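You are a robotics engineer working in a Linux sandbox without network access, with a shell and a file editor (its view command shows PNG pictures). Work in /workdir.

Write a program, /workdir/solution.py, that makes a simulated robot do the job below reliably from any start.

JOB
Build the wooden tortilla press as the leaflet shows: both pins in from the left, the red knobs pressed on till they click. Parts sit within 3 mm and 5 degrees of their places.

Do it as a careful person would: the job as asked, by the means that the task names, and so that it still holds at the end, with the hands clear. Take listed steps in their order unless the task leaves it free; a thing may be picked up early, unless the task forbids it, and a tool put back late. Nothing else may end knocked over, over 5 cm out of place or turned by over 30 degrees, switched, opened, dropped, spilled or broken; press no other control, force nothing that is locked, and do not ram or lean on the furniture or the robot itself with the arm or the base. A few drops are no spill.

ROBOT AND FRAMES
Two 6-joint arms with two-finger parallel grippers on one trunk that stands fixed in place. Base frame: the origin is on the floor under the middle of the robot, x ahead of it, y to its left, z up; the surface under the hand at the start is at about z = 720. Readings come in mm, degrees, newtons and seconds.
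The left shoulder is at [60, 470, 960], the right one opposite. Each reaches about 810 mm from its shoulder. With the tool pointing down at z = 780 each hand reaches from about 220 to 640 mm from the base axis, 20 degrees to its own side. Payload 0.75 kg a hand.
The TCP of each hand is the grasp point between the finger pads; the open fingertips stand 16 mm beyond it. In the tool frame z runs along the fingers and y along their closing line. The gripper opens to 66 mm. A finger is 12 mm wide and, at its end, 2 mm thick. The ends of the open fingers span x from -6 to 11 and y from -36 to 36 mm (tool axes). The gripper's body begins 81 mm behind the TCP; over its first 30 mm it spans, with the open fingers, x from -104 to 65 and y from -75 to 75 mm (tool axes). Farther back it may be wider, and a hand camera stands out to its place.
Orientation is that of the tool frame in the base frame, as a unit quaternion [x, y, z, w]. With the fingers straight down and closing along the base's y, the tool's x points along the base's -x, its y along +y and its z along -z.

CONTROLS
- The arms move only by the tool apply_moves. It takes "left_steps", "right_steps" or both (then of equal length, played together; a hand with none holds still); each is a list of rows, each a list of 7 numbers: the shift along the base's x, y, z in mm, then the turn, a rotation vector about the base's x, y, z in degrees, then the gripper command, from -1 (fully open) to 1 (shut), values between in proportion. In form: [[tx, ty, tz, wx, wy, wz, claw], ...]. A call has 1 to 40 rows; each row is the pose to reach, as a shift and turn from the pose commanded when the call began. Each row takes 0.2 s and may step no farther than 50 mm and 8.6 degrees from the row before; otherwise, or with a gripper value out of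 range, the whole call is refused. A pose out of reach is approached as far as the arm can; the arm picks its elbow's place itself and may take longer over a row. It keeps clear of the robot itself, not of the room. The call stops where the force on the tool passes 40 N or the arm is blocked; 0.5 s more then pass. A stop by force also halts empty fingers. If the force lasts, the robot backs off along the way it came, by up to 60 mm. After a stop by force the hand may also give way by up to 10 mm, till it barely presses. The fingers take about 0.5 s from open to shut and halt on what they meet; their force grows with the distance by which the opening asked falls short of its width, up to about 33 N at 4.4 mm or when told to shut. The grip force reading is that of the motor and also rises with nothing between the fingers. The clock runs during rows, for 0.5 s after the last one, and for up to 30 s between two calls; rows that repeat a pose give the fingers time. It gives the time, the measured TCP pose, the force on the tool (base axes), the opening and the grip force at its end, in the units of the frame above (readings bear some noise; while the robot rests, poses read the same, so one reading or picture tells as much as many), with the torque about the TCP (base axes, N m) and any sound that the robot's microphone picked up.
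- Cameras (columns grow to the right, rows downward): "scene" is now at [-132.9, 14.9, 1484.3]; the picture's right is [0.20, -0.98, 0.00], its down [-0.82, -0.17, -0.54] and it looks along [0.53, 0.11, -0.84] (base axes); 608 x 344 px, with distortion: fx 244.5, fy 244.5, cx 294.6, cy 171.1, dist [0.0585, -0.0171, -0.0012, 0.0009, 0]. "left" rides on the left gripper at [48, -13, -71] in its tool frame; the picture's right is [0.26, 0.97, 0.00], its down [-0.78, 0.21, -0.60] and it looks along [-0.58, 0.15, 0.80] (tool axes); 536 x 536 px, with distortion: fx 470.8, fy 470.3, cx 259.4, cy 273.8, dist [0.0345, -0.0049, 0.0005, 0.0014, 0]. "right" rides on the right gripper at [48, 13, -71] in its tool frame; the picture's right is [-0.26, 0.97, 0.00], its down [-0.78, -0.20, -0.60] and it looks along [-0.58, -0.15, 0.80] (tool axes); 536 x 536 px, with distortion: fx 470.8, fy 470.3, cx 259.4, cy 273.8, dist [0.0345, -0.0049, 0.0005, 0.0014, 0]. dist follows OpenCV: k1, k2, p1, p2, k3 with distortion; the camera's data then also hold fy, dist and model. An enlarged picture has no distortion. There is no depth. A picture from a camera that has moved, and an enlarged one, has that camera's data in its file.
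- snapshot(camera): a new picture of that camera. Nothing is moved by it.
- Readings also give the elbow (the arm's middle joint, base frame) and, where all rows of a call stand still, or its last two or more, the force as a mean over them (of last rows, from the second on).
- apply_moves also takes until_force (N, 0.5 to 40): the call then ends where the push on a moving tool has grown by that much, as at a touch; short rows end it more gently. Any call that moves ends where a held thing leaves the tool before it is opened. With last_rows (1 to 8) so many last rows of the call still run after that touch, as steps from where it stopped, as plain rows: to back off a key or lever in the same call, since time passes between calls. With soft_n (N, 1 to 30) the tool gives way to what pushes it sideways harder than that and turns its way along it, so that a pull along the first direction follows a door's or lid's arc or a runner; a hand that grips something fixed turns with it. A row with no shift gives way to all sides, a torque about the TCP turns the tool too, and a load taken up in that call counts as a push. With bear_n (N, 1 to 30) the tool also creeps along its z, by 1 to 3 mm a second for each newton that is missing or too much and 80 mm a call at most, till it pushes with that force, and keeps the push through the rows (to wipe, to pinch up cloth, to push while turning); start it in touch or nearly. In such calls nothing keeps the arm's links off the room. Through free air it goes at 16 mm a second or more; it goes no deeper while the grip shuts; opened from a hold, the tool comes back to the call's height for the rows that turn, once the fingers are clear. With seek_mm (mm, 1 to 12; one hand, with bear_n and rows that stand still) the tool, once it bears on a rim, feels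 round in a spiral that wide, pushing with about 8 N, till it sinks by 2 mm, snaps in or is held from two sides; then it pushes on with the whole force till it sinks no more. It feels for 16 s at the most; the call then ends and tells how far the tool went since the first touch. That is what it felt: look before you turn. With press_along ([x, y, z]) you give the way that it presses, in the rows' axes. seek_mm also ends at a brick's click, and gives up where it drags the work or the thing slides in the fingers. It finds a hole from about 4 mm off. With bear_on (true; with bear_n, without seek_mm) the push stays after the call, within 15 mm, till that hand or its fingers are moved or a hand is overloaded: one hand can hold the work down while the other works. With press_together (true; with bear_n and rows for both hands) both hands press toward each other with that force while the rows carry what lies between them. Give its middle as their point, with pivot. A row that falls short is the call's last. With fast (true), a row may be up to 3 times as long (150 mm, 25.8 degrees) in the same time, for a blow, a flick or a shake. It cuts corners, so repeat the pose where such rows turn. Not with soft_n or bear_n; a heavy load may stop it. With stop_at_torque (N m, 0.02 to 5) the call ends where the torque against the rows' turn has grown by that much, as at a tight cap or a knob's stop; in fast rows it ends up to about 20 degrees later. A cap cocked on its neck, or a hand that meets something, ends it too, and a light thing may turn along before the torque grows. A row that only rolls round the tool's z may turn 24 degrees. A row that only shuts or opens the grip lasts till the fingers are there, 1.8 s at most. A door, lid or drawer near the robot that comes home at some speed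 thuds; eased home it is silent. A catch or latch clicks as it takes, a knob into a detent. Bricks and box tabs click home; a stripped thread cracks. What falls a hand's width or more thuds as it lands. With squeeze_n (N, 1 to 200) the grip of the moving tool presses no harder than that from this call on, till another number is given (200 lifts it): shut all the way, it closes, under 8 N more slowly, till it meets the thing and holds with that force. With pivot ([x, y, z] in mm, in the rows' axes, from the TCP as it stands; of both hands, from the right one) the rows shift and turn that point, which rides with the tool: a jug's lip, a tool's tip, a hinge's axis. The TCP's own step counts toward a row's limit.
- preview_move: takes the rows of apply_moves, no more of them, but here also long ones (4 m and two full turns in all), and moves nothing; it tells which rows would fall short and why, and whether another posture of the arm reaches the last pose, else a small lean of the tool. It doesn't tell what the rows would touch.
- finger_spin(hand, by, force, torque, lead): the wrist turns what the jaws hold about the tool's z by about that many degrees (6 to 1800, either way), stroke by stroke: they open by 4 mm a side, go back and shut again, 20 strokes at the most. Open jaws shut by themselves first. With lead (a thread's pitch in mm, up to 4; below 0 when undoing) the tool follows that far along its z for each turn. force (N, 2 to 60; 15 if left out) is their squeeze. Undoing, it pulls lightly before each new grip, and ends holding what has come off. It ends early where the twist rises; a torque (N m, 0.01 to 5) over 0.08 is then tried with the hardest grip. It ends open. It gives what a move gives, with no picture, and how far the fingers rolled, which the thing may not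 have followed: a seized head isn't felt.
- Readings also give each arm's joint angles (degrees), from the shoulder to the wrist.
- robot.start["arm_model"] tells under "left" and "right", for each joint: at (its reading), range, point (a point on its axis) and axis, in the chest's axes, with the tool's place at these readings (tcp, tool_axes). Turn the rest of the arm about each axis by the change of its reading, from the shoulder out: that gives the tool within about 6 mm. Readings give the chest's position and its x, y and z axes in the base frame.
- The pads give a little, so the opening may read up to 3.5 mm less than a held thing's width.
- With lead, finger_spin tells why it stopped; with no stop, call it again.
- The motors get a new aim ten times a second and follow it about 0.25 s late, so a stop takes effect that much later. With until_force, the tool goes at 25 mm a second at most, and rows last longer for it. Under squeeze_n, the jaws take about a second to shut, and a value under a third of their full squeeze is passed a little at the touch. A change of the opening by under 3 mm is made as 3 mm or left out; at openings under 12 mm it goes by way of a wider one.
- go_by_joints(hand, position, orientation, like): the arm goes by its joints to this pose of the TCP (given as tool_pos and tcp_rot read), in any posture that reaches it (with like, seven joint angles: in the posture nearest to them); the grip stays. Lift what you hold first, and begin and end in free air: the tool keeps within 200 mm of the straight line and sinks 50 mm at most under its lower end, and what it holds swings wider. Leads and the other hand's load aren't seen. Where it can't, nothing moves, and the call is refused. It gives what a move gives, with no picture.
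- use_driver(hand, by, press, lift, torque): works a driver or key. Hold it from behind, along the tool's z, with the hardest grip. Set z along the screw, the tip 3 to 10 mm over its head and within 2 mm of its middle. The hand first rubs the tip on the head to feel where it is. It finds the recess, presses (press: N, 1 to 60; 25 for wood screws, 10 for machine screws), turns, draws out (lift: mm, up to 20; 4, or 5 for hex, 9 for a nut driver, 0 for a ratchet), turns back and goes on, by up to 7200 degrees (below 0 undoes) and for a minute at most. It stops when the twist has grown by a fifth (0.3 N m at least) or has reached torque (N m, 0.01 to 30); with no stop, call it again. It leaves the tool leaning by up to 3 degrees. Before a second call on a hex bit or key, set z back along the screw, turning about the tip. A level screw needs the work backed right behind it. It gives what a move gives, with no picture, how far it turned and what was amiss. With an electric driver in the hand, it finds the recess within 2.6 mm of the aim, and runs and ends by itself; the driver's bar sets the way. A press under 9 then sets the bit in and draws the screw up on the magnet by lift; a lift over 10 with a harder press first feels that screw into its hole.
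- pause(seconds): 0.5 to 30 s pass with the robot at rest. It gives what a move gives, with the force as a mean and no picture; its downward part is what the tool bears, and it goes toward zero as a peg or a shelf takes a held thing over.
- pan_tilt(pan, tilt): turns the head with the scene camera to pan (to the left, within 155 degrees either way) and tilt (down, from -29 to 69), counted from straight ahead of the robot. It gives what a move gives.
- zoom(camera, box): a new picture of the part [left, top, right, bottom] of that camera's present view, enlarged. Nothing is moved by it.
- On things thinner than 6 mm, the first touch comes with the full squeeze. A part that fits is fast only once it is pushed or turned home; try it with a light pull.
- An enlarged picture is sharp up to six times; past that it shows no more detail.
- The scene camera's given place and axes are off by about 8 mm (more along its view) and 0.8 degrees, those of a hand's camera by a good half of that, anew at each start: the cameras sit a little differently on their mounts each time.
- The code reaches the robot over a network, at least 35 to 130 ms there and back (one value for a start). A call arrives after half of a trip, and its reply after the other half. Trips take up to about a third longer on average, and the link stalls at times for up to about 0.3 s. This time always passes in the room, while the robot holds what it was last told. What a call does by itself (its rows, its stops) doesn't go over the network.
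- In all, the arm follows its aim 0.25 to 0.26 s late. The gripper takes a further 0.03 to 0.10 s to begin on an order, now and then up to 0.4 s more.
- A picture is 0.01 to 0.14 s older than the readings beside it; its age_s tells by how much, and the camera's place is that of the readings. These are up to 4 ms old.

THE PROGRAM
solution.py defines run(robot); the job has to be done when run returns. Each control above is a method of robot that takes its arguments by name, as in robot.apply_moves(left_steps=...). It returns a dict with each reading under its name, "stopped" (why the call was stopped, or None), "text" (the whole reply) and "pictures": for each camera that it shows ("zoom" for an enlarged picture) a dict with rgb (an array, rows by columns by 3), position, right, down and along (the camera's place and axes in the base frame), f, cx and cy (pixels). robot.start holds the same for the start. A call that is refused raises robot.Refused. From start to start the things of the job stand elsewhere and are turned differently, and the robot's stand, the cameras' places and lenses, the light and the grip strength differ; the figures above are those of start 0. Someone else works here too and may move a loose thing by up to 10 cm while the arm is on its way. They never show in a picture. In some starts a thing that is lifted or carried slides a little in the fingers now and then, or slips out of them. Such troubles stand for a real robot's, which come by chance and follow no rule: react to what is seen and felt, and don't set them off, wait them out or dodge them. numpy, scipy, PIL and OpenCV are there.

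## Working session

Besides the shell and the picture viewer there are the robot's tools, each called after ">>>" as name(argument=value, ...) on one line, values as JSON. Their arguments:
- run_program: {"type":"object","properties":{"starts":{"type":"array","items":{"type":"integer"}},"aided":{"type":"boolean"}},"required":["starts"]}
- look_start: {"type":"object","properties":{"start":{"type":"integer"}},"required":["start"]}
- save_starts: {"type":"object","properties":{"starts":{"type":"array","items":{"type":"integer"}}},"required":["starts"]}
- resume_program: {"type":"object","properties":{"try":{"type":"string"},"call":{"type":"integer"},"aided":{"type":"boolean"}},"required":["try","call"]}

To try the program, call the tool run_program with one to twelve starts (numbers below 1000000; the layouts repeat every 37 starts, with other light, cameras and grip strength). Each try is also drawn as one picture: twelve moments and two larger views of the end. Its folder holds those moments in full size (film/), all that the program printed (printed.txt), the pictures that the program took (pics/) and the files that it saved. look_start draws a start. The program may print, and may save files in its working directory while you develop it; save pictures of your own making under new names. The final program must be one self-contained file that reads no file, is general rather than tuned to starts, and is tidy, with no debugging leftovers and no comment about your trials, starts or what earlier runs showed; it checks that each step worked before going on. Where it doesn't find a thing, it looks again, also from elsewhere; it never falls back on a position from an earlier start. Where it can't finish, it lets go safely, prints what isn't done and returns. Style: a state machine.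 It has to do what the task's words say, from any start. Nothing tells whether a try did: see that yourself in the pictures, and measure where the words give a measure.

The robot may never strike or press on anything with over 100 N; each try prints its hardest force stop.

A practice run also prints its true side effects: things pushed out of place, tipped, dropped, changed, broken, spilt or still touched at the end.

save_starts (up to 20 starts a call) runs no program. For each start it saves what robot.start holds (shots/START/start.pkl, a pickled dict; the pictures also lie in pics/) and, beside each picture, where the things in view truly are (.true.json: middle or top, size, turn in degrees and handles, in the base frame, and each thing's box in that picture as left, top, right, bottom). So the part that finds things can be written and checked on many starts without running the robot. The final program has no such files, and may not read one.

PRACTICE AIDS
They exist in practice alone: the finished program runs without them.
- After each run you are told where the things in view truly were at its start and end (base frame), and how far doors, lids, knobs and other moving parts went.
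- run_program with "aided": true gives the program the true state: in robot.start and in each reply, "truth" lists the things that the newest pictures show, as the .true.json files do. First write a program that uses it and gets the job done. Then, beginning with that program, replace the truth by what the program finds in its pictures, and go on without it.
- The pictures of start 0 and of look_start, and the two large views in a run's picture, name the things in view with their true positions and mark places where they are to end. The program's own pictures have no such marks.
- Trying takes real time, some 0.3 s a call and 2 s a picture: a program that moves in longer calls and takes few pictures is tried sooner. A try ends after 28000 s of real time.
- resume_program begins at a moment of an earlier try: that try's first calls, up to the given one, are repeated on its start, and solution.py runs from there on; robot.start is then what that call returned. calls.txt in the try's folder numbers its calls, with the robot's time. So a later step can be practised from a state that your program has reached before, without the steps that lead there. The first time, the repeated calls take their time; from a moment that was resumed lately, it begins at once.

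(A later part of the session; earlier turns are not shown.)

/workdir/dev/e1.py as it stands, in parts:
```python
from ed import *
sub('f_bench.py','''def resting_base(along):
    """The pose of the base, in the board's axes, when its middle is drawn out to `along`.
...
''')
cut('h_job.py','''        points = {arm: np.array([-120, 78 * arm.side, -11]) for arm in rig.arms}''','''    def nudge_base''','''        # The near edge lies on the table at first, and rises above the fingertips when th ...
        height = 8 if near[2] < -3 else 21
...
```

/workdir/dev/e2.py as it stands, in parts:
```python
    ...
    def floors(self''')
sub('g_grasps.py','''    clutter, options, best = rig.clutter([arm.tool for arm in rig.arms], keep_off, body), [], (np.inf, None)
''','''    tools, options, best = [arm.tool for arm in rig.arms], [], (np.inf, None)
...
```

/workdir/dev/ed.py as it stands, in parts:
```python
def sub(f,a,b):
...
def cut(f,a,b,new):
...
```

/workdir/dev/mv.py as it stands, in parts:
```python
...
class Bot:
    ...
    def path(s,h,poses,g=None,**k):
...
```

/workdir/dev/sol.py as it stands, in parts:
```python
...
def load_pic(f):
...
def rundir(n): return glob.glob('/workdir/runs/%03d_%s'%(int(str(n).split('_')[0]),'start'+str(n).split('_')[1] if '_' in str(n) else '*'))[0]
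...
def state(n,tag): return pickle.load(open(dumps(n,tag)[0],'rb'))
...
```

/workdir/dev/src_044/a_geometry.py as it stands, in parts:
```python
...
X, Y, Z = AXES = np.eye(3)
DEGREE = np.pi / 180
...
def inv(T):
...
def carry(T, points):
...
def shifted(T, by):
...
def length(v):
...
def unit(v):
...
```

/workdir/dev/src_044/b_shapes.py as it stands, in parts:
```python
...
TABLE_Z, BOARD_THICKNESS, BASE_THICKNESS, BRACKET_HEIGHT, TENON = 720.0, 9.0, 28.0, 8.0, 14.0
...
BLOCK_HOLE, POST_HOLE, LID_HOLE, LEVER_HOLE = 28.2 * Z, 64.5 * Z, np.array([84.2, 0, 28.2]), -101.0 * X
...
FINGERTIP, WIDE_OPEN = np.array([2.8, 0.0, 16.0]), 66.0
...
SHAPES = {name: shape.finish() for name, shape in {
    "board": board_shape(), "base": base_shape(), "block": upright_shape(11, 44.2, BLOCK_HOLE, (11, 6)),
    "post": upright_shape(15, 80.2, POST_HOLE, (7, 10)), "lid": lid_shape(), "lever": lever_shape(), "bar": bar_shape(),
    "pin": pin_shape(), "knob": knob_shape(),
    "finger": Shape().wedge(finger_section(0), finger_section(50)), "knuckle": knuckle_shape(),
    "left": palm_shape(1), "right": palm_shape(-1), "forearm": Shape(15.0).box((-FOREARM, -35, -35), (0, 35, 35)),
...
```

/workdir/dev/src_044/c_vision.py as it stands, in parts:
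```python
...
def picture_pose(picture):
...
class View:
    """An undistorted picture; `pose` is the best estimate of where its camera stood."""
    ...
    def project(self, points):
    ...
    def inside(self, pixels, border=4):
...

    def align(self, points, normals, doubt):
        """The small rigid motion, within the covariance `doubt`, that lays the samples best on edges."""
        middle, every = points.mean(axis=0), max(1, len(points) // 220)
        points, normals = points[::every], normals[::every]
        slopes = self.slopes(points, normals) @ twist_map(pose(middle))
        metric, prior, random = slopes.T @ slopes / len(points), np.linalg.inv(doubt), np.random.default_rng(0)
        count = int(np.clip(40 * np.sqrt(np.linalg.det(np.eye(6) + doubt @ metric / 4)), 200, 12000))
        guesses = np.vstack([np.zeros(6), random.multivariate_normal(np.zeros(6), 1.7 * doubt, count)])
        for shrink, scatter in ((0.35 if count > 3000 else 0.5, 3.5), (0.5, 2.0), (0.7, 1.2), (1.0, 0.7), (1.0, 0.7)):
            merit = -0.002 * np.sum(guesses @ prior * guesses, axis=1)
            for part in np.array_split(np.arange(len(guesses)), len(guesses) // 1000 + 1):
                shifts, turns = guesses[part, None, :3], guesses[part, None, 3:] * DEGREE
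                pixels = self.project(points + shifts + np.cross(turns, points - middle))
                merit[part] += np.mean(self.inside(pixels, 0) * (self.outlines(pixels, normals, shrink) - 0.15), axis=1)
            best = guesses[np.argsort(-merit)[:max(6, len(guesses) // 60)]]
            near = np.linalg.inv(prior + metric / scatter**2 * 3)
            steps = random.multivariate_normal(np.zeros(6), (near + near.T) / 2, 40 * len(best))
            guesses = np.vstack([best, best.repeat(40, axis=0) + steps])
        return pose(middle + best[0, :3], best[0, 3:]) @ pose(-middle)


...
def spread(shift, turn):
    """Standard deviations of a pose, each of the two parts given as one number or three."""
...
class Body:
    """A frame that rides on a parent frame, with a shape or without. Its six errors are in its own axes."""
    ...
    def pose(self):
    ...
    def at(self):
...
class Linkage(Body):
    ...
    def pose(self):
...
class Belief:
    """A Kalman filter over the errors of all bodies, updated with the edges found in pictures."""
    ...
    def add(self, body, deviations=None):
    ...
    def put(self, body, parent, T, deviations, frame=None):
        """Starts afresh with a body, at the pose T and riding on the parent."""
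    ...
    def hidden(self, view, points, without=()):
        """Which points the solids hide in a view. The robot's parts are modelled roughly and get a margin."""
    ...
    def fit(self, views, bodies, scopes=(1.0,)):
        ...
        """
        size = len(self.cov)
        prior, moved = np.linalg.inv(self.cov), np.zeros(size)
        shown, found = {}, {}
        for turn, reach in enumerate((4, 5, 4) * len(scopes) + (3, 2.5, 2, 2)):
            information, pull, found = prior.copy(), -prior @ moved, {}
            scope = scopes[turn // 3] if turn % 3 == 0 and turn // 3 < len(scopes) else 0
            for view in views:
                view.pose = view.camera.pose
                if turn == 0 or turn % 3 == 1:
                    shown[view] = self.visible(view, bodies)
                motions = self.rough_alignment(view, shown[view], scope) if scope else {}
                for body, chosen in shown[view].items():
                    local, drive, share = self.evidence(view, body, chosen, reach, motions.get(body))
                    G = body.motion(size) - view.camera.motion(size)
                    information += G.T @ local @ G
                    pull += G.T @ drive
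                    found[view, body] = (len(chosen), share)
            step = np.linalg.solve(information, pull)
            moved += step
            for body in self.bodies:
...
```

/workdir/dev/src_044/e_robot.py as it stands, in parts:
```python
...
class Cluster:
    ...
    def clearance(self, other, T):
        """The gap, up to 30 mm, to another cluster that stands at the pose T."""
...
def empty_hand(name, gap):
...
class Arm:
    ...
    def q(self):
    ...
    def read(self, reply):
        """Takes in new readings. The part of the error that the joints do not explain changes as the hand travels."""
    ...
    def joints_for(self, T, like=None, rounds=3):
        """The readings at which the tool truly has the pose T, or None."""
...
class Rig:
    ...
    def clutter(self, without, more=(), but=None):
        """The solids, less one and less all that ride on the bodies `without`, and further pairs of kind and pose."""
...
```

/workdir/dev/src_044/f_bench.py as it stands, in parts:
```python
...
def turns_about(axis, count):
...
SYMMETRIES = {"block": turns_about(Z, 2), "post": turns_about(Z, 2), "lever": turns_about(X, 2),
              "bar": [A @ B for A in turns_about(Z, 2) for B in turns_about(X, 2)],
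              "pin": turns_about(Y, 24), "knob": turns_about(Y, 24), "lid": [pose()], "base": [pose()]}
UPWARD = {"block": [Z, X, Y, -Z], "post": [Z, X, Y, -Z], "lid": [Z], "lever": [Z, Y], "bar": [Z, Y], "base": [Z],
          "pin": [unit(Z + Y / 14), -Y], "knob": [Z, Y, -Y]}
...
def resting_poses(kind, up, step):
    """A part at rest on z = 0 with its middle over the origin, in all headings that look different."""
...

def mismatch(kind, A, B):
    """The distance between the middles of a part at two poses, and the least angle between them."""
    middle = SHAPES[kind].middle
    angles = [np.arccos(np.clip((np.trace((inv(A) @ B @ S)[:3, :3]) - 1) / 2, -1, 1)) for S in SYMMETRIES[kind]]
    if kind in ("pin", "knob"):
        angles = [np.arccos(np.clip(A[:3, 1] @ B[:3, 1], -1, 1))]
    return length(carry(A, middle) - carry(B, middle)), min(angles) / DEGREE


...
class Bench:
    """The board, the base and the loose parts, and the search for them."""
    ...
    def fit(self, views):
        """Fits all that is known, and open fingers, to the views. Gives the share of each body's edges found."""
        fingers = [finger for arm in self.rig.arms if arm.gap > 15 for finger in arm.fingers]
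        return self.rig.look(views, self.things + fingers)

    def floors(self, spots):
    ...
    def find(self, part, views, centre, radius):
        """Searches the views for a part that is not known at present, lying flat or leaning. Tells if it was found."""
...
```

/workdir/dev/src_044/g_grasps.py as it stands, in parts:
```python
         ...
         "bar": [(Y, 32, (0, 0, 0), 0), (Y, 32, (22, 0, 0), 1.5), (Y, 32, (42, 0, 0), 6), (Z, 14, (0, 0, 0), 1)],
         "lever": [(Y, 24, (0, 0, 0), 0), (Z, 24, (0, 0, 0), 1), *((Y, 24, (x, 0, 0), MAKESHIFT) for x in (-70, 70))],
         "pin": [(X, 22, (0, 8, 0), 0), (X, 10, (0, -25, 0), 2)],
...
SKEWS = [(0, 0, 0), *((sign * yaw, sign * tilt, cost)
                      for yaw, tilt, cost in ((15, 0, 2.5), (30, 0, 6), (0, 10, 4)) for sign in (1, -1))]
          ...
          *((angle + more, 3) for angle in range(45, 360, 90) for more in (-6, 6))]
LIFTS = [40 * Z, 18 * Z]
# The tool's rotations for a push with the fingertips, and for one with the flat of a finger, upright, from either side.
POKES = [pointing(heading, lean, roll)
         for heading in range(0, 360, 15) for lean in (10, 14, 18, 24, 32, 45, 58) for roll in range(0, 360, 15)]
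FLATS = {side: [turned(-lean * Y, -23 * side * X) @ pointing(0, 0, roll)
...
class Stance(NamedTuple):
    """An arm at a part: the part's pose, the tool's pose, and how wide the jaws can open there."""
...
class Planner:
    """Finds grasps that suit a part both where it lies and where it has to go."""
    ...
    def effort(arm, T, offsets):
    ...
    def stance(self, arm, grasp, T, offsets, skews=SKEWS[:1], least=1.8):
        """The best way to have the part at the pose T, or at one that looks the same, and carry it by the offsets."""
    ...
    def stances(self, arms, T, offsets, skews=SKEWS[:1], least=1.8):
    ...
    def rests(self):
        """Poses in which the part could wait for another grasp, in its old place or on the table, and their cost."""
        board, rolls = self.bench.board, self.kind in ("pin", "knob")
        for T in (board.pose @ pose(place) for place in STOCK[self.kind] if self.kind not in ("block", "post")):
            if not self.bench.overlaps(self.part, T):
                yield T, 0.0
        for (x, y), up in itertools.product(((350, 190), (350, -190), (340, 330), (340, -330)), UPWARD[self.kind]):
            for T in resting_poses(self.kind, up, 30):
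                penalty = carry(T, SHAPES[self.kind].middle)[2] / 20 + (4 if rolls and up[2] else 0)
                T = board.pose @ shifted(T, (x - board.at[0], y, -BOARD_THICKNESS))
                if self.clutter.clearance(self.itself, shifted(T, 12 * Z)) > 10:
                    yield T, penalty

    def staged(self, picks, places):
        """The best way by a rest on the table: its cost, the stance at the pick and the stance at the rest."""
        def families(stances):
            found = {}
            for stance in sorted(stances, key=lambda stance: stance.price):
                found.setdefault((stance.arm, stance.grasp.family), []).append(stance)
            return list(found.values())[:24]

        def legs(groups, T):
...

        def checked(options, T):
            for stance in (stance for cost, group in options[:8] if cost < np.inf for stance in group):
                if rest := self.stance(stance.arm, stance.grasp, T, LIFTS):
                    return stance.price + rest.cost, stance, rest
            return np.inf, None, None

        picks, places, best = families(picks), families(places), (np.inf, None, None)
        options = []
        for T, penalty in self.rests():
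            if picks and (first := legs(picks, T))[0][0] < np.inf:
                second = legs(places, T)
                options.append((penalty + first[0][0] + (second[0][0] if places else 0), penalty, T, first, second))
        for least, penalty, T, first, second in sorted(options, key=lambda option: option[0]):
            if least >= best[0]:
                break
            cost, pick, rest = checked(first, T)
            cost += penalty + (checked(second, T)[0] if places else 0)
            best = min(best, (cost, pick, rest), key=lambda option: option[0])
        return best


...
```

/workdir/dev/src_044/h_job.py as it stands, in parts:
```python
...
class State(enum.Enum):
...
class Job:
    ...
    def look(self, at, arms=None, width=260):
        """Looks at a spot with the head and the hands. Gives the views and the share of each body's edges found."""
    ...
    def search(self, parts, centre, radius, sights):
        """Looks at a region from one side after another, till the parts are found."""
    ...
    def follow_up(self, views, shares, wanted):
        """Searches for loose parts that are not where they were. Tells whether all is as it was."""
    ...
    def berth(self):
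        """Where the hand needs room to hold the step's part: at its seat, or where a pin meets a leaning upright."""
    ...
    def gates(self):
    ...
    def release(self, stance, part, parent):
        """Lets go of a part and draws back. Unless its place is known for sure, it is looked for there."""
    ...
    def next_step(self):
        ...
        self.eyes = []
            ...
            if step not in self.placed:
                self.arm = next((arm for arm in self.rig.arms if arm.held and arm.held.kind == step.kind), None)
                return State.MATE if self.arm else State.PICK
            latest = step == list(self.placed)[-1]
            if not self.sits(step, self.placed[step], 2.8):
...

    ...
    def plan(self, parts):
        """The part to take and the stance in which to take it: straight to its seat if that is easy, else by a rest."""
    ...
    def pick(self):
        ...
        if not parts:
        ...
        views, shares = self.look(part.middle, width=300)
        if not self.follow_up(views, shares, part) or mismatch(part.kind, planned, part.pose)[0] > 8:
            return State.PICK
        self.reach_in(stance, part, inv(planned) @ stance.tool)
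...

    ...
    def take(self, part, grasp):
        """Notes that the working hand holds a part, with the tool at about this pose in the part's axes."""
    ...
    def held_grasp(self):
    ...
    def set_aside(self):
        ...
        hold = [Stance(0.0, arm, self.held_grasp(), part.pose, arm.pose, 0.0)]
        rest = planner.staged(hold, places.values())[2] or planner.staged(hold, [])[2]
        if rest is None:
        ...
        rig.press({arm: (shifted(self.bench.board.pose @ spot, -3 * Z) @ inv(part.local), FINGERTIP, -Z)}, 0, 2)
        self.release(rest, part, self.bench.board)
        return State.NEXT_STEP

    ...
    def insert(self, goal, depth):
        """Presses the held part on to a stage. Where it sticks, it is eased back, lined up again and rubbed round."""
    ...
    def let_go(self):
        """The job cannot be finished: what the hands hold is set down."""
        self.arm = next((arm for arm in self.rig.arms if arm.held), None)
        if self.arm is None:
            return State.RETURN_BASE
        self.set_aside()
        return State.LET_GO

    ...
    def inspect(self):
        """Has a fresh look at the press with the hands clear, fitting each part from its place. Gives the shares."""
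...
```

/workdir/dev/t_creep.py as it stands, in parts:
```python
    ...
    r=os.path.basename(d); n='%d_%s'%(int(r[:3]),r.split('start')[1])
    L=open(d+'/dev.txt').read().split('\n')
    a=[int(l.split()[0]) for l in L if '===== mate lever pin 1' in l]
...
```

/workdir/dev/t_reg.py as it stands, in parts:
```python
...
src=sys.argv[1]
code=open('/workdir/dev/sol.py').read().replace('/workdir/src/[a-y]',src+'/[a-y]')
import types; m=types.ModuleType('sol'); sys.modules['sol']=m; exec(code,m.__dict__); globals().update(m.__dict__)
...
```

View /tmp/m.png

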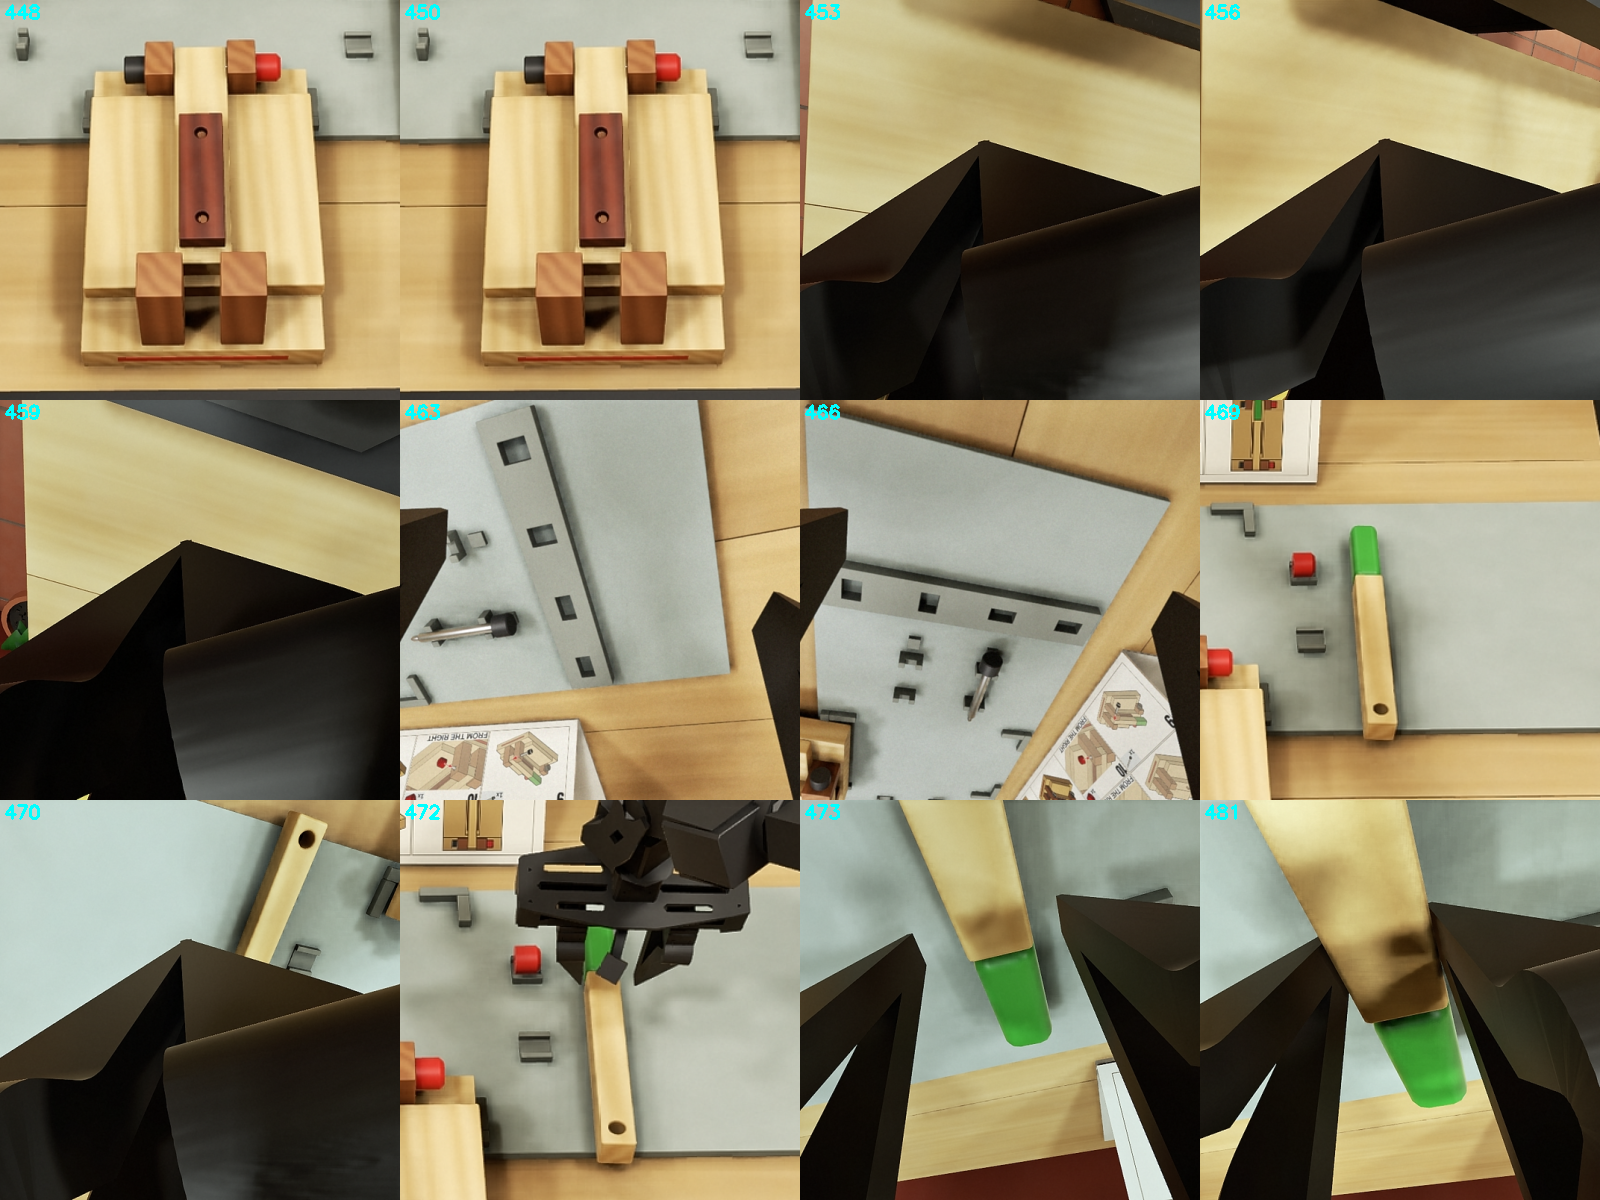

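```bash
cd /workdir/dev; cat > /tmp/e45.py <<'E'
exec(open('/workdir/dev/ed.py').read())
# ---- the lever's roll
sub('c_vision.py','''    def align(self, points, normals, doubt):
''','''    def brightness(self, pixels):
        column, row = (pixels + 0.5).astype(int).T
        return self.tone[row, column].mean(axis=1)

    def align(self, points, normals, doubt):
''')
sub('f_bench.py','''def mismatch(kind, A, B):
''','''def toppled(kind, T):
    """The pose in which a part comes to rest when it is let go at the pose T. The lever falls over from an edge."""
    if kind != "lever":
        return T
    axis = np.cross(max([*T[:3, 1:3].T, *-T[:3, 1:3].T], key=Z.dot), Z)
    edge = min(carry(T, SHAPES[kind].skin), key=Z.dot)
    return pose(edge, unit(axis) * np.arcsin(length(axis)) / DEGREE) @ pose(-edge) @ T


def mismatch(kind, A, B):
''')
sub('f_bench.py','''        return self.rig.look(views, self.things + fingers)
''','''        shares = self.rig.look(views, self.things + fingers)
        for part in self.parts:
            if part.kind == "lever" and shares.get(part, 0) > 0.6:
                self.check_roll(part, views)
        return shares

    def check_roll(self, lever, views):
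        """The lever is square, so only the dark spot of its hole tells on which side it lies."""
        rings = np.array([carry(S, (radius, 12, 0)) for radius in (2.5, 9) for S in turns_about(Y, 12)])
        agreement = 0.0
        for view, quarter in itertools.product(views, range(4)):
            face = lever.pose @ pose(LEVER_HOLE, 90 * quarter * X)
            points = carry(face, rings)
            facing, pixels = unit(view.pose[:3, 3] - points[0]) @ face[:3, 1], view.project(points)
            if facing > 0.4 and view.inside(pixels).all() and not self.belief.hidden(view, points, [lever]).any():
                inner, outer = view.brightness(pixels).reshape(2, -1)
                darkness = 1 - np.median(inner) / np.percentile(outer, 20)
                agreement += (-1) ** quarter * facing * np.interp(darkness, (0.02, 0.1, 0.2), (-0.6, 0, 1))
        if agreement < -0.35:
            self.belief.put(lever, lever.parent, lever.pose @ pose(turn=90 * X), spread(0.7, 0.7))
''')
sub('f_bench.py','''            view.pose = view.camera.pose
        return best[1] is not None
''','''            view.pose = view.camera.pose
        if best[1] and body.kind == "lever":
            self.check_roll(body, views)
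        return best[1] is not None
''')
sub('g_grasps.py','''"lever": [(Y, 24, (0, 0, 0), 0), (Z, 24, (0, 0, 0), 1),''','''"lever": [(Y, 24, (0, 0, 0), 0), (Z, 24, (0, 4, 0), 1),''')
sub('g_grasps.py','''LIFTS = [40 * Z, 18 * Z]
''','''LIFTS = [40 * Z, 18 * Z]
# A lever that lies with its hole up is turned over by standing it on an edge, with one of these directions upward.
EDGEWISE = [carry(pose(turn=35 * sign * X), Z) for sign in (1, -1)]
''')
sub('g_grasps.py','''        for (x, y), up in itertools.product(((350, 190), (350, -190), (340, 330), (340, -330)), UPWARD[self.kind]):
            for T in resting_poses(self.kind, up, 30):
                penalty = carry(T, SHAPES[self.kind].middle)[2] / 20 + (4 if rolls and up[2] else 0)
                T = board.pose @ shifted(T, (x - board.at[0], y, -BOARD_THICKNESS))
''','''        ways = [(up, 0, 4 if rolls and up[2] else 0) for up in UPWARD[self.kind]]
        ways += [(up, 3, 6) for up in EDGEWISE if self.kind == "lever"]
        for (x, y), (up, lift, cost) in itertools.product(((350, 190), (350, -190), (340, 330), (340, -330)), ways):
            for T in resting_poses(self.kind, up, 30):
                penalty = carry(T, SHAPES[self.kind].middle)[2] / 20 + cost
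                T = board.pose @ shifted(T, (x - board.at[0], y, lift - BOARD_THICKNESS))
''')
sub('g_grasps.py','''                second = legs(places, T)
''','''                second = legs(places, toppled(self.kind, T))
''')
sub('g_grasps.py','''(checked(second, T)[0] if places else 0)''','''(checked(second, toppled(self.kind, T))[0] if places else 0)''')
sub('h_job.py','''        if not self.follow_up(views, shares, part) or mismatch(part.kind, planned, part.pose)[0] > 8:
''','''        if not self.follow_up(views, shares, part) or np.greater(mismatch(part.kind, planned, part.pose), (8, 45)).any():
''')
sub('h_job.py','''        self.release(rest, part, self.bench.board)
''','''        part.local = inv(arm.pose) @ toppled(part.kind, part.pose)
        self.release(rest, part, self.bench.board)
''')
# ---- a held part of a later step is set down
sub('h_job.py','''                self.arm = next((arm for arm in self.rig.arms if arm.held and arm.held.kind == step.kind), None)
                return State.MATE if self.arm else State.PICK
''','''                self.arm = next((arm for arm in self.rig.arms if arm.held), None)
                if self.arm is None:
                    return State.PICK
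                return State.MATE if self.arm.held.kind == step.kind else State.SET_ASIDE
''')
E
python3 /tmp/e45.py; python3 undef.py | grep -v "unused local"; cat > /tmp/t_roll.py <<'E'
import sys; sys.path.insert(0,'/workdir/dev')
import types; m=types.ModuleType('sol'); sys.modules['sol']=m; exec(open('/workdir/dev/sol.py').read(),m.__dict__); globals().update(m.__dict__)
import re,inspect,textwrap
src=textwrap.dedent(inspect.getsource(Bench.check_roll)).replace("    if agreement < -0.35:","    return agreement,D\n    if 0:").replace("agreement = 0.0","agreement = 0.0; D=[]").replace("            agreement +=","            D.append((quarter%2,round(facing,2),round(float(darkness),2)))\n            agreement +=")
exec(src,m.__dict__); f=m.check_roll
out=[]
for d in sorted(glob.glob('/workdir/runs/04[0-3]*'))[int(sys.argv[1])::2]:
    if not os.path.exists(d+'/dev.txt'): continue
    b=os.path.basename(d); run='%d_%s'%(int(b[:3]),b.split('start')[1]); tags=[]; st=''
    for l in open(d+'/dev.txt'):
        if '=====' in l: st=l
        mm=re.search(r' look (\d+_\d+).* lever ([\d.]+)',l)
        if mm and float(mm.group(2))>0.6: tags.append((mm.group(1),bool(re.search(r'(pick|mate|aside) lever \d',st))))
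    tags=[t for i,(t,w) in enumerate(tags) if w or i%6==0]
    for tag in tags:
        try: j,views,bodies,aa,k,_=state(run,tag)
        except Exception as e: continue
        lever=[p for p in j.bench.parts if p.kind=='lever'][0]
        sh=j.rig.look(views,bodies)
        if sh.get(lever,0)>0.6:
            a,D=f(j.bench,lever,views); print(run,tag,'%.2f'%a,D,flush=True)
E
(timeout 280 python3 /tmp/t_roll.py 0 > /tmp/tr0.txt 2>&1 & timeout 280 python3 /tmp/t_roll.py 1 > /tmp/tr1.txt 2>&1; wait); cat /tmp/tr0.txt /tmp/tr1.txt | wc -l; cat /tmp/tr0.txt /tmp/tr1.txt | sort -k3 -g | grep -v '\[\]' | sed 's/np.float64//g' | head -25; cat /tmp/tr?.txt | grep -c '\[\]'; cat /tmp/tr?.txt | cut -d' ' -f1 | sort -u | tr '\n' ' '
```

```text
longest line 121 lines 2810
413
40_80 0242_042 0.27 [(1, (0.45), 0.01)]
40_36 0474_080 0.33 [(1, (0.55), -0.02)]
40_36 0483_081 0.35 [(1, (0.59), -0.02)]
40_36 0493_083 0.35 [(1, (0.59), -0.03)]
40_36 0489_082 0.36 [(1, (0.59), -0.01)]
40_31 0894_171 0.42 [(1, (0.71), -0.0)]
40_31 0725_131 0.43 [(1, (0.72), -0.0)]
40_31 0755_140 0.43 [(1, (0.72), -0.0)]
40_31 0813_151 0.43 [(1, (0.72), -0.0)]
40_31 0858_161 0.43 [(1, (0.71), -0.0)]
40_36 0749_145 0.43 [(1, (0.72), -0.0)]
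40_36 0784_157 0.43 [(1, (0.72), -0.0)]
40_36 0833_167 0.43 [(1, (0.71), -0.0)]
40_36 0876_177 0.43 [(1, (0.71), -0.0)]
40_36 0925_187 0.43 [(1, (0.71), -0.01)]
40_36 0965_197 0.43 [(1, (0.71), -0.0)]
40_36 1012_207 0.43 [(1, (0.71), -0.0)]
40_83 0474_087 0.43 [(1, (0.72), 0.01)]
40_83 0819_172 0.43 [(1, (0.72), -0.0)]
40_83 0889_190 0.43 [(1, (0.72), -0.0)]
40_83 0895_196 0.43 [(1, (0.72), -0.01)]
40_83 0911_204 0.43 [(1, (0.72), -0.01)]
40_83 0931_212 0.43 [(1, (0.72), -0.01)]
40_83 0965_222 0.43 [(1, (0.72), -0.01)]
40_83 1000_232 0.43 [(1, (0.71), -0.01)]
28
40_113 40_30 40_31 40_32 40_33 40_34 40_35 40_36 40_80 40_83 40_89 40_93 41_34 42_34 43_35 43_58 
```

```bash
cd /workdir/dev; cat /tmp/tr?.txt | sed 's/np.float64//g' | grep -o '([01], ([0-9.]*), [-0-9.]*)' | tr -d '(),' | awk '{k=$1" "sprintf("%.2f",int($3*20+100.5)/20-5); h[k]++} END{for(k in h) print k,h[k]}' | sort -k1,1 -k2g | tr '\n' ';'; echo; cat > /tmp/t_roll2.py <<'E'
import sys; sys.path.insert(0,'/workdir/dev')
import types; m=types.ModuleType('sol'); sys.modules['sol']=m; exec(open('/workdir/dev/sol.py').read(),m.__dict__); globals().update(m.__dict__)
run='044_start50'
calls=[int(l.split()[0]) for l in open('/workdir/runs/%s/calls.txt'%run) if 'zoom' in l]
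files=sorted(glob.glob('/tmp/heavy/%s/pics/*_zoom.png'%run),key=lambda f:int(f.split('/')[-1].split('_')[0]))
F=dict(zip(calls,files)); ims=[]
for c,centre in ((469,(540,-180,741)),(470,(540,-180,741)),(472,(540,-180,741))):
    rig=types.SimpleNamespace(belief=Belief(),room=Body(),arms=[]); b=Bench(rig); b.board.local=pose((585,10,729)); b.base.known=False
    p=load_pic(F[c]); cam=rig.belief.add(Body(None,rig.room,picture_pose(p)),spread(8,.6)); v=View(p,cam)
    lever=[q for q in b.parts if q.kind=='lever'][0]
    t=time.time(); ok=b.find(lever,[v],np.array(centre,float),120)
    print(c,ok,lever.pose[:3,3],'y axis',lever.pose[:3,1],time.time()-t)
    if ok:
        for k in range(2):
            lever.local=lever.local@pose(turn=90*X); a=lever.pose[2,1]; b.check_roll(lever,[v]); print('  from %.2f to %.2f'%(a,lever.pose[2,1]))
E
python3 /tmp/t_roll2.py; awk 'length>120' ../src/[a-y]*.py
```

```text
0 0.20 2;0 0.25 4;0 0.35 6;0 0.40 7;0 0.45 6;0 0.50 15;0 0.55 11;0 0.60 3;0 0.65 1;1 -0.05 8;1 0.00 495;
469 True [ 574.52 -189.84  739.96] y axis [0.   0.03 1.  ] 5.269423007965088
  from 0.03 to -1.00
  from -0.03 to 1.00
470 False [ 586. -185.  741.] y axis [0. 1. 0.] 1.110884666442871
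472 True [ 575.54 -189.58  740.12] y axis [0.06 0.02 1.  ] 4.161370754241943
  from 0.03 to -1.00
  from -0.03 to 1.00
        if not self.follow_up(views, shares, part) or np.greater(mismatch(part.kind, planned, part.pose), (8, 45)).any():
```

```bash
cd /workdir/dev; cat > /tmp/e45b.py <<'E'
exec(open('/workdir/dev/ed.py').read())
sub('h_job.py','''        if not self.follow_up(views, shares, part) or np.greater(mismatch(part.kind, planned, part.pose), (8, 45)).any():
''','''        same = self.follow_up(views, shares, part)
        distance, angle = mismatch(part.kind, planned, part.pose)
        if not same or distance > 8 or angle > 45:
''')
E
python3 /tmp/e45b.py; cat > /tmp/t_roll3.py <<'E'
import sys; sys.path.insert(0,'/workdir/dev')
import types; m=types.ModuleType('sol'); sys.modules['sol']=m; exec(open('/workdir/dev/sol.py').read(),m.__dict__); globals().update(m.__dict__)
import re
rng=np.random.default_rng(int(sys.argv[1]))
for run in (['43_35','43_61'],['43_71','43_54'])[int(sys.argv[1])]:
  n=[int(l.split()[0]) for l in open(rundir(run)+'/dev.txt') if '===== pick lever 1' in l][0]
  for case in range(4):
    j=state(run,'state%04d_pick'%n); j.step=LEVER
    lever=[p for p in j.bench.parts if p.kind=='lever'][0]; B=j.bench.board.pose
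    at,yaw=[((-10,-200,12),2),((-60,-230,12),35),((-180,-220,3),-60),((-40,-300,12),150)][case]
    lever.local=pose(at,yaw*Z)@pose(turn=90*X)
    t=time.time()
    try: part,st=j.plan([lever])
    except Trouble as e: print(run,case,e); continue
    print(run,case,'pick',st.arm.name,'cost %.1f+%.1f'%(st.cost,st.grasp.cost),'z',st.tool[:3,2],'tip',carry(st.grasp.pose,FINGERTIP),'%.0fs'%(time.time()-t))
    arm=j.arm=st.arm; arm.linkage.q=arm.joints_for(shifted(st.tool,40*Z)); arm.grasp=st.grasp
    j.take(lever,st.grasp.pose@pose(rng.normal(size=3)*(1.5,0,1.5),rng.normal()*2*Y))
    pl=Planner(j.rig,j.bench,lever); t=time.time()
    print('   mate stance',pl.stance(arm,j.held_grasp(),j.berth(),j.gates(),least=.2) is not None)
    places=pl.stances(j.rig.arms,j.berth(),j.gates()); hold=[Stance(0.0,arm,j.held_grasp(),lever.pose,arm.pose,0.0)]
    c,_,rest=pl.staged(hold,places.values())
    if rest: print('   rest %.1f'%c,rest.part[:3,3],'up',rest.part[2,:3],'x',rest.part[:3,0],'tool z',rest.tool[:3,2],'open',rest.opening,'q',arm.joints_for(rest.tool).round(0),'->',toppled('lever',rest.part)[:3,3],toppled('lever',rest.part)[2,:3],'%.0fs'%(time.time()-t),flush=True)
    else: print('   no rest',flush=True)
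E
(timeout 500 python3 /tmp/t_roll3.py 0 > /tmp/tr0.txt 2>&1 & timeout 500 python3 /tmp/t_roll3.py 1 > /tmp/tr1.txt 2>&1; wait); cat /tmp/tr0.txt /tmp/tr1.txt
```

```text
43_35 0 no grasp suits the lever
43_35 1 no grasp suits the lever
43_35 2 no grasp suits the lever
43_35 3 no grasp suits the lever
43_61 0 no grasp suits the lever
43_61 1 no grasp suits the lever
43_61 2 no grasp suits the lever
43_61 3 no grasp suits the lever
43_71 0 no grasp suits the lever
43_71 1 no grasp suits the lever
43_71 2 no grasp suits the lever
43_71 3 no grasp suits the lever
43_54 0 pick right cost 0.5+2.9 z [ 0.26  0.01 -0.96] tip [0.39 2.55 0.  ] 28s
   mate stance False
   no rest
43_54 1 pick right cost 0.2+1.6 z [ 0.01 -0.   -1.  ] tip [-0. -4.  0.] 27s
   mate stance False
   rest 12.5 [ 340.95 -318.64  741.9 ] up [-0.    0.58  0.82] x [-0.86 -0.5  -0.  ] tool z [-0.39  0.72 -0.58] open 32 q [  1.  43. 114.  48.  68. 109.] -> [ 345.66 -326.64  736.7 ] [-0.  0.  1.] 6s
43_54 2 pick right cost 0.3+1.6 z [ 0.01 -0.   -1.  ] tip [-0. -4.  0.] 38s
   mate stance False
   rest 12.9 [ 340.95 -318.64  741.9 ] up [-0.01  0.57 -0.82] x [-0.87  0.5  -0.01] tool z [-0.42 -0.7  -0.57] open 32 q [ 40.  54.  84. -20.  95.  75.] -> [ 345.65 -310.61  736.46] [-0.  0. -1.] 6s
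43_54 3 pick right cost 0.2+1.6 z [ 0.01 -0.   -1.  ] tip [-0. -4.  0.] 24s
   mate stance False
   rest 12.6 [ 340.95 -318.64  741.9 ] up [-0.01  0.57 -0.82] x [-0.87  0.5  -0.01] tool z [-0.42 -0.7  -0.57] open 32 q [ 39.  55.  84. -20.  95.  74.] -> [ 345.65 -310.61  736.46] [-0.  0. -1.] 5s
```

```bash
cd /workdir/dev; cat > /tmp/t_roll4.py <<'E'
import sys; sys.path.insert(0,'/workdir/dev')
import types; m=types.ModuleType('sol'); sys.modules['sol']=m; exec(open('/workdir/dev/sol.py').read(),m.__dict__); globals().update(m.__dict__)
run='43_35'
n=[int(l.split()[0]) for l in open(rundir(run)+'/dev.txt') if '===== pick lever 1' in l][0]
j=state(run,'state%04d_pick'%n); j.step=LEVER
lever=[p for p in j.bench.parts if p.kind=='lever'][0]; B=j.bench.board.pose; print(B[:3,3])
lever.local=pose((-10,-200,12),2*Z)@pose(turn=90*X)
pl=Planner(j.rig,j.bench,lever); arm=j.rig.right
picks=pl.stances([arm],lever.pose,LIFTS,SKEWS,least=.6); print(len(picks))
good=sorted(picks.values(),key=lambda s:s.price)
for s in good[:12]: print('%.1f'%s.price,s.tool[:3,2],carry(s.grasp.pose,FINGERTIP))
g=[s for s in good if abs(s.tool[2,2])>.995]
for T,pen in pl.rests():
    if pen>6:
        e=min(pl.effort(arm,T@S@g[0].grasp.pose,LIFTS) for S in SYMMETRIES['lever'])
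        if e<np.inf:
            out=[]
            for s in g[:5]:
                V=min((T@S for S in SYMMETRIES['lever']),key=lambda V:pl.effort(arm,V@s.grasp.pose,LIFTS))
                out.append('%.1f'%pl.clutter.clearance(empty_hand('right',32),V@s.grasp.pose))
            print(T[:3,3],T[:3,0],'%.1f'%e,out)
E
python3 /tmp/t_roll4.py
```

```text
[533.81 -40.36 729.59]
110
1.7 [ 0.  0. -1.] [-0. -4.  0.]
1.7 [ 0.  0. -1.] [-0. -7.  0.]
1.8 [ 0.26  0.01 -0.97] [ 2.07 -3.73  0.  ]
2.2 [ 0.  0. -1.] [-0.  -1.5  0. ]
2.3 [ 0.26  0.01 -0.97] [ 1.42 -1.31  0.  ]
2.4 [ 0.26  0.01 -0.97] [ 2.85 -6.63  0.  ]
2.6 [ 0.  0. -1.] [-0.   0.5  0. ]
2.6 [ 0.26  0.01 -0.97] [ 2.07 -3.73  0.  ]
2.7 [ 0.  0. -1.] [-0. -4.  0.]
2.7 [ 0.  0. -1.] [-0. -7.  0.]
2.7 [ 0.26  0.01 -0.97] [0.91 0.62 0.  ]
3.0 [ 0.  0. -1.] [-0.   2.5  0. ]
[ 339.49 -370.11  738.8 ] [0. 1. 0.] 1.7 ['-4.4', '-6.1', '-2.9', '-1.8', '-4.4']
[ 339.49 -370.11  738.8 ] [-0. -1. -0.] 3.2 ['-29.0', '-29.0', '-29.0', '-29.0', '-29.0']
[ 339.49 -370.11  738.8 ] [0. 1. 0.] 3.3 ['-29.0', '-29.0', '-29.0', '-29.0', '-29.0']
[ 339.49 -370.11  738.8 ] [-0. -1. -0.] 1.9 ['-4.4', '-6.1', '-3.8', '-3.8', '-4.4']
```

```bash
cd /workdir/dev; cat > /tmp/e45c.py <<'E'
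exec(open('/workdir/dev/ed.py').read())
cut('g_grasps.py','''        ways = [(up, 0, 4 if rolls''','''    def staged''','''        table = [(x - board.at[0], y, -BOARD_THICKNESS) for x, y in ((350, 190), (350, -190), (340, 330), (340, -330))]
        ways = [(spot, up, 4 if rolls and up[2] else 0) for spot in table for up in UPWARD[self.kind]]
        if self.kind == "lever":
            ways += [(spot + 3 * Z, up, 6) for spot in (*table, (-30, -230, 0), (-30, -300, 0)) for up in EDGEWISE]
        for spot, up, cost in ways:
            for T in resting_poses(self.kind, up, 30):
                penalty = carry(T, SHAPES[self.kind].middle)[2] / 20 + cost
                T = board.pose @ shifted(T, spot)
                if self.clutter.clearance(self.itself, shifted(T, 12 * Z)) > 10:
                    yield T, penalty

''')
sub('g_grasps.py','def staged(self, picks, places):','def staged(self, picks, places, least=1.8):')
sub('g_grasps.py','''        def checked(options, T):
''','''        def checked(options, T, room=1.8):
''')
sub('g_grasps.py','self.stance(stance.arm, stance.grasp, T, LIFTS):','self.stance(stance.arm, stance.grasp, T, LIFTS, least=room):')
sub('g_grasps.py','''        for least, penalty, T, first, second in sorted(options, key=lambda option: option[0]):
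            if least >= best[0]:
                break
            cost, pick, rest = checked(first, T)
''','''        for bound, penalty, T, first, second in sorted(options, key=lambda option: option[0]):
            if bound >= best[0]:
                break
            cost, pick, rest = checked(first, T, least)
''')
sub('h_job.py','planner.staged(hold, places.values())[2] or planner.staged(hold, [])[2]','planner.staged(hold, places.values(), 0.2)[2] or planner.staged(hold, [], 0.2)[2]')
E
python3 /tmp/e45c.py; sed -i 's/pl.staged(hold,places.values())/pl.staged(hold,places.values(),.2)/' /tmp/t_roll3.py; (timeout 500 python3 /tmp/t_roll3.py 0 > /tmp/tr0.txt 2>&1 & timeout 500 python3 /tmp/t_roll3.py 1 > /tmp/tr1.txt 2>&1; wait); cat /tmp/tr0.txt /tmp/tr1.txt | grep -v "mate stance False"
```

```text
43_35 0 pick right cost 0.1+1.6 z [ 0.  0. -1.] tip [-0. -4.  0.] 30s
   rest 11.9 [ 503.34 -340.39  748.09] up [0.   0.58 0.82] x [0.87 0.5  0.  ] tool z [ 0.41 -0.71 -0.58] open 32 q [ 39.  51.  90. -62.  67.  53.] -> [ 498.78 -332.39  743.04] [0. 0. 1.] 7s
43_35 1 pick right cost 0.0+1.6 z [ 0.  0. -1.] tip [-0. -4.  0.] 30s
   rest 13.5 [ 503.34 -340.39  748.09] up [0.   0.58 0.82] x [0.87 0.5  0.  ] tool z [ 0.38 -0.72 -0.58] open 32 q [ 38.  52.  88. -61.  69.  51.] -> [ 498.78 -332.39  743.04] [0. 0. 1.] 7s
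43_35 2 pick right cost 0.6+1.6 z [ 0.  0. -1.] tip [-0. -4.  0.] 42s
   rest 11.1 [ 503.34 -340.39  748.09] up [0.   0.58 0.82] x [0.87 0.5  0.  ] tool z [ 0.41 -0.71 -0.58] open 32 q [ 39.  51.  90. -62.  68.  52.] -> [ 498.78 -332.39  743.04] [0. 0. 1.] 9s
43_35 3 pick right cost 0.1+1.6 z [ 0.  0. -1.] tip [-0. -4.  0.] 38s
   rest 11.3 [ 503.34 -340.39  748.09] up [-0.    0.58 -0.82] x [-0.87 -0.5  -0.  ] tool z [ 0.43 -0.69 -0.58] open 32 q [ 39.  50.  91. -63.  66.  53.] -> [ 498.78 -332.39  743.04] [-0.  0. -1.] 5s
43_61 0 pick right cost 0.1+1.6 z [-0.  0. -1.] tip [-0. -4.  0.] 28s
   rest 12.1 [ 506.92 -339.7   747.19] up [-0.    0.58  0.82] x [ 0.86  0.5  -0.  ] tool z [ 0.38 -0.73 -0.57] open 32 q [ 36.  51.  88. -55.  70.  48.] -> [ 502.28 -331.8   742.24] [-0.  0.  1.] 6s
43_61 1 pick right cost 0.0+1.6 z [-0.  0. -1.] tip [-0. -4.  0.] 32s
   rest 11.5 [ 506.92 -339.7   747.19] up [-0.    0.58  0.82] x [ 0.86  0.5  -0.  ] tool z [ 0.4  -0.71 -0.58] open 32 q [ 36.  51.  90. -56.  69.  49.] -> [ 502.28 -331.8   742.24] [-0.  0.  1.] 7s
43_61 2 pick right cost 0.5+1.6 z [-0.  0. -1.] tip [-0. -4.  0.] 47s
   rest 11.6 [ 506.92 -339.7   747.19] up [-0.    0.58  0.82] x [ 0.86  0.5  -0.  ] tool z [ 0.44 -0.69 -0.58] open 32 q [ 36.  49.  93. -58.  66.  52.] -> [ 502.28 -331.8   742.24] [-0.  0.  1.] 10s
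43_61 3 pick right cost 0.1+1.6 z [-0.  0. -1.] tip [-0. -4.  0.] 41s
   rest 11.8 [ 506.92 -339.7   747.19] up [ 0.    0.58 -0.82] x [-0.86 -0.5   0.  ] tool z [ 0.42 -0.7  -0.58] open 32 q [ 36.  50.  91. -57.  68.  50.] -> [ 502.28 -331.8   742.24] [ 0.  0. -1.] 6s
43_71 0 pick right cost 0.1+1.6 z [-0.01 -0.   -1.  ] tip [-0. -4.  0.] 29s
   rest 12.2 [ 507.57 -338.88  747.51] up [-0.01  0.57  0.82] x [ 0.86  0.5  -0.01] tool z [ 0.45 -0.69 -0.57] open 32 q [ 38.  50.  93. -64.  66.  51.] -> [ 502.83 -330.91  742.1 ] [-0.  0.  1.] 7s
43_71 1 pick right cost 0.0+1.6 z [-0.01 -0.   -1.  ] tip [-0. -4.  0.] 30s
   rest 11.6 [ 507.57 -338.88  747.51] up [-0.01  0.57  0.82] x [ 0.86  0.5  -0.01] tool z [ 0.39 -0.72 -0.57] open 32 q [ 38.  51.  89. -60.  70.  47.] -> [ 502.83 -330.91  742.1 ] [-0.  0.  1.] 7s
43_71 2 pick right cost 0.5+1.6 z [-0.01 -0.   -1.  ] tip [-0. -4.  0.] 41s
   rest 11.9 [ 507.57 -338.88  747.51] up [-0.01  0.57  0.82] x [ 0.86  0.5  -0.01] tool z [ 0.39 -0.72 -0.57] open 32 q [ 38.  51.  89. -60.  70.  47.] -> [ 502.83 -330.91  742.1 ] [-0.  0.  1.] 9s
43_71 3 pick right cost 0.1+1.6 z [-0.01 -0.   -1.  ] tip [-0. -4.  0.] 38s
   rest 12.1 [ 507.57 -338.88  747.51] up [ 0.01  0.57 -0.82] x [-0.86 -0.5   0.01] tool z [ 0.39 -0.72 -0.57] open 32 q [ 38.  52.  88. -60.  70.  47.] -> [ 502.83 -330.91  742.1 ] [ 0.  0. -1.] 6s
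43_54 0 pick right cost 0.6+1.6 z [ 0.26  0.01 -0.96] tip [ 2.07 -3.73  0.  ] 28s
   rest 13.1 [ 558.06 -287.95  752.15] up [0.   0.57 0.82] x [0.5  0.87 0.  ] tool z [ 0.82 -0.16 -0.55] open 32 q [  35.   45.  108. -117.   41.   68.] -> [ 550.27 -283.47  747.33] [0. 0. 1.] 6s
43_54 1 pick right cost 0.2+2.1 z [ 0.01 -0.   -1.  ] tip [-0.  -1.5  0. ] 29s
   rest 12.6 [ 340.95 -318.64  741.9 ] up [-0.    0.58  0.82] x [-0.86 -0.5  -0.  ] tool z [-0.38  0.72 -0.58] open 32 q [  0.  43. 115.  48.  67. 108.] -> [ 345.66 -326.64  736.7 ] [-0.  0.  1.] 7s
43_54 2 pick right cost 0.4+2.1 z [ 0.01 -0.   -1.  ] tip [-0.  -1.5  0. ] 46s
   rest 11.9 [ 558.06 -287.95  752.15] up [0.   0.57 0.82] x [0.5  0.87 0.  ] tool z [ 0.72 -0.4  -0.57] open 32 q [ 39.  49.  95. -87.  50.  43.] -> [ 550.27 -283.47  747.33] [0. 0. 1.] 9s
43_54 3 pick right cost 0.2+1.6 z [ 0.01 -0.   -1.  ] tip [-0. -4.  0.] 39s
   rest 16.6 [ 340.95 -318.64  741.9 ] up [-0.    0.58  0.82] x [-0.86 -0.5  -0.  ] tool z [-0.37  0.73 -0.58] open 32 q [  1.  43. 115.  49.  67. -72.] -> [ 345.66 -326.64  736.7 ] [-0.  0.  1.] 8s
```

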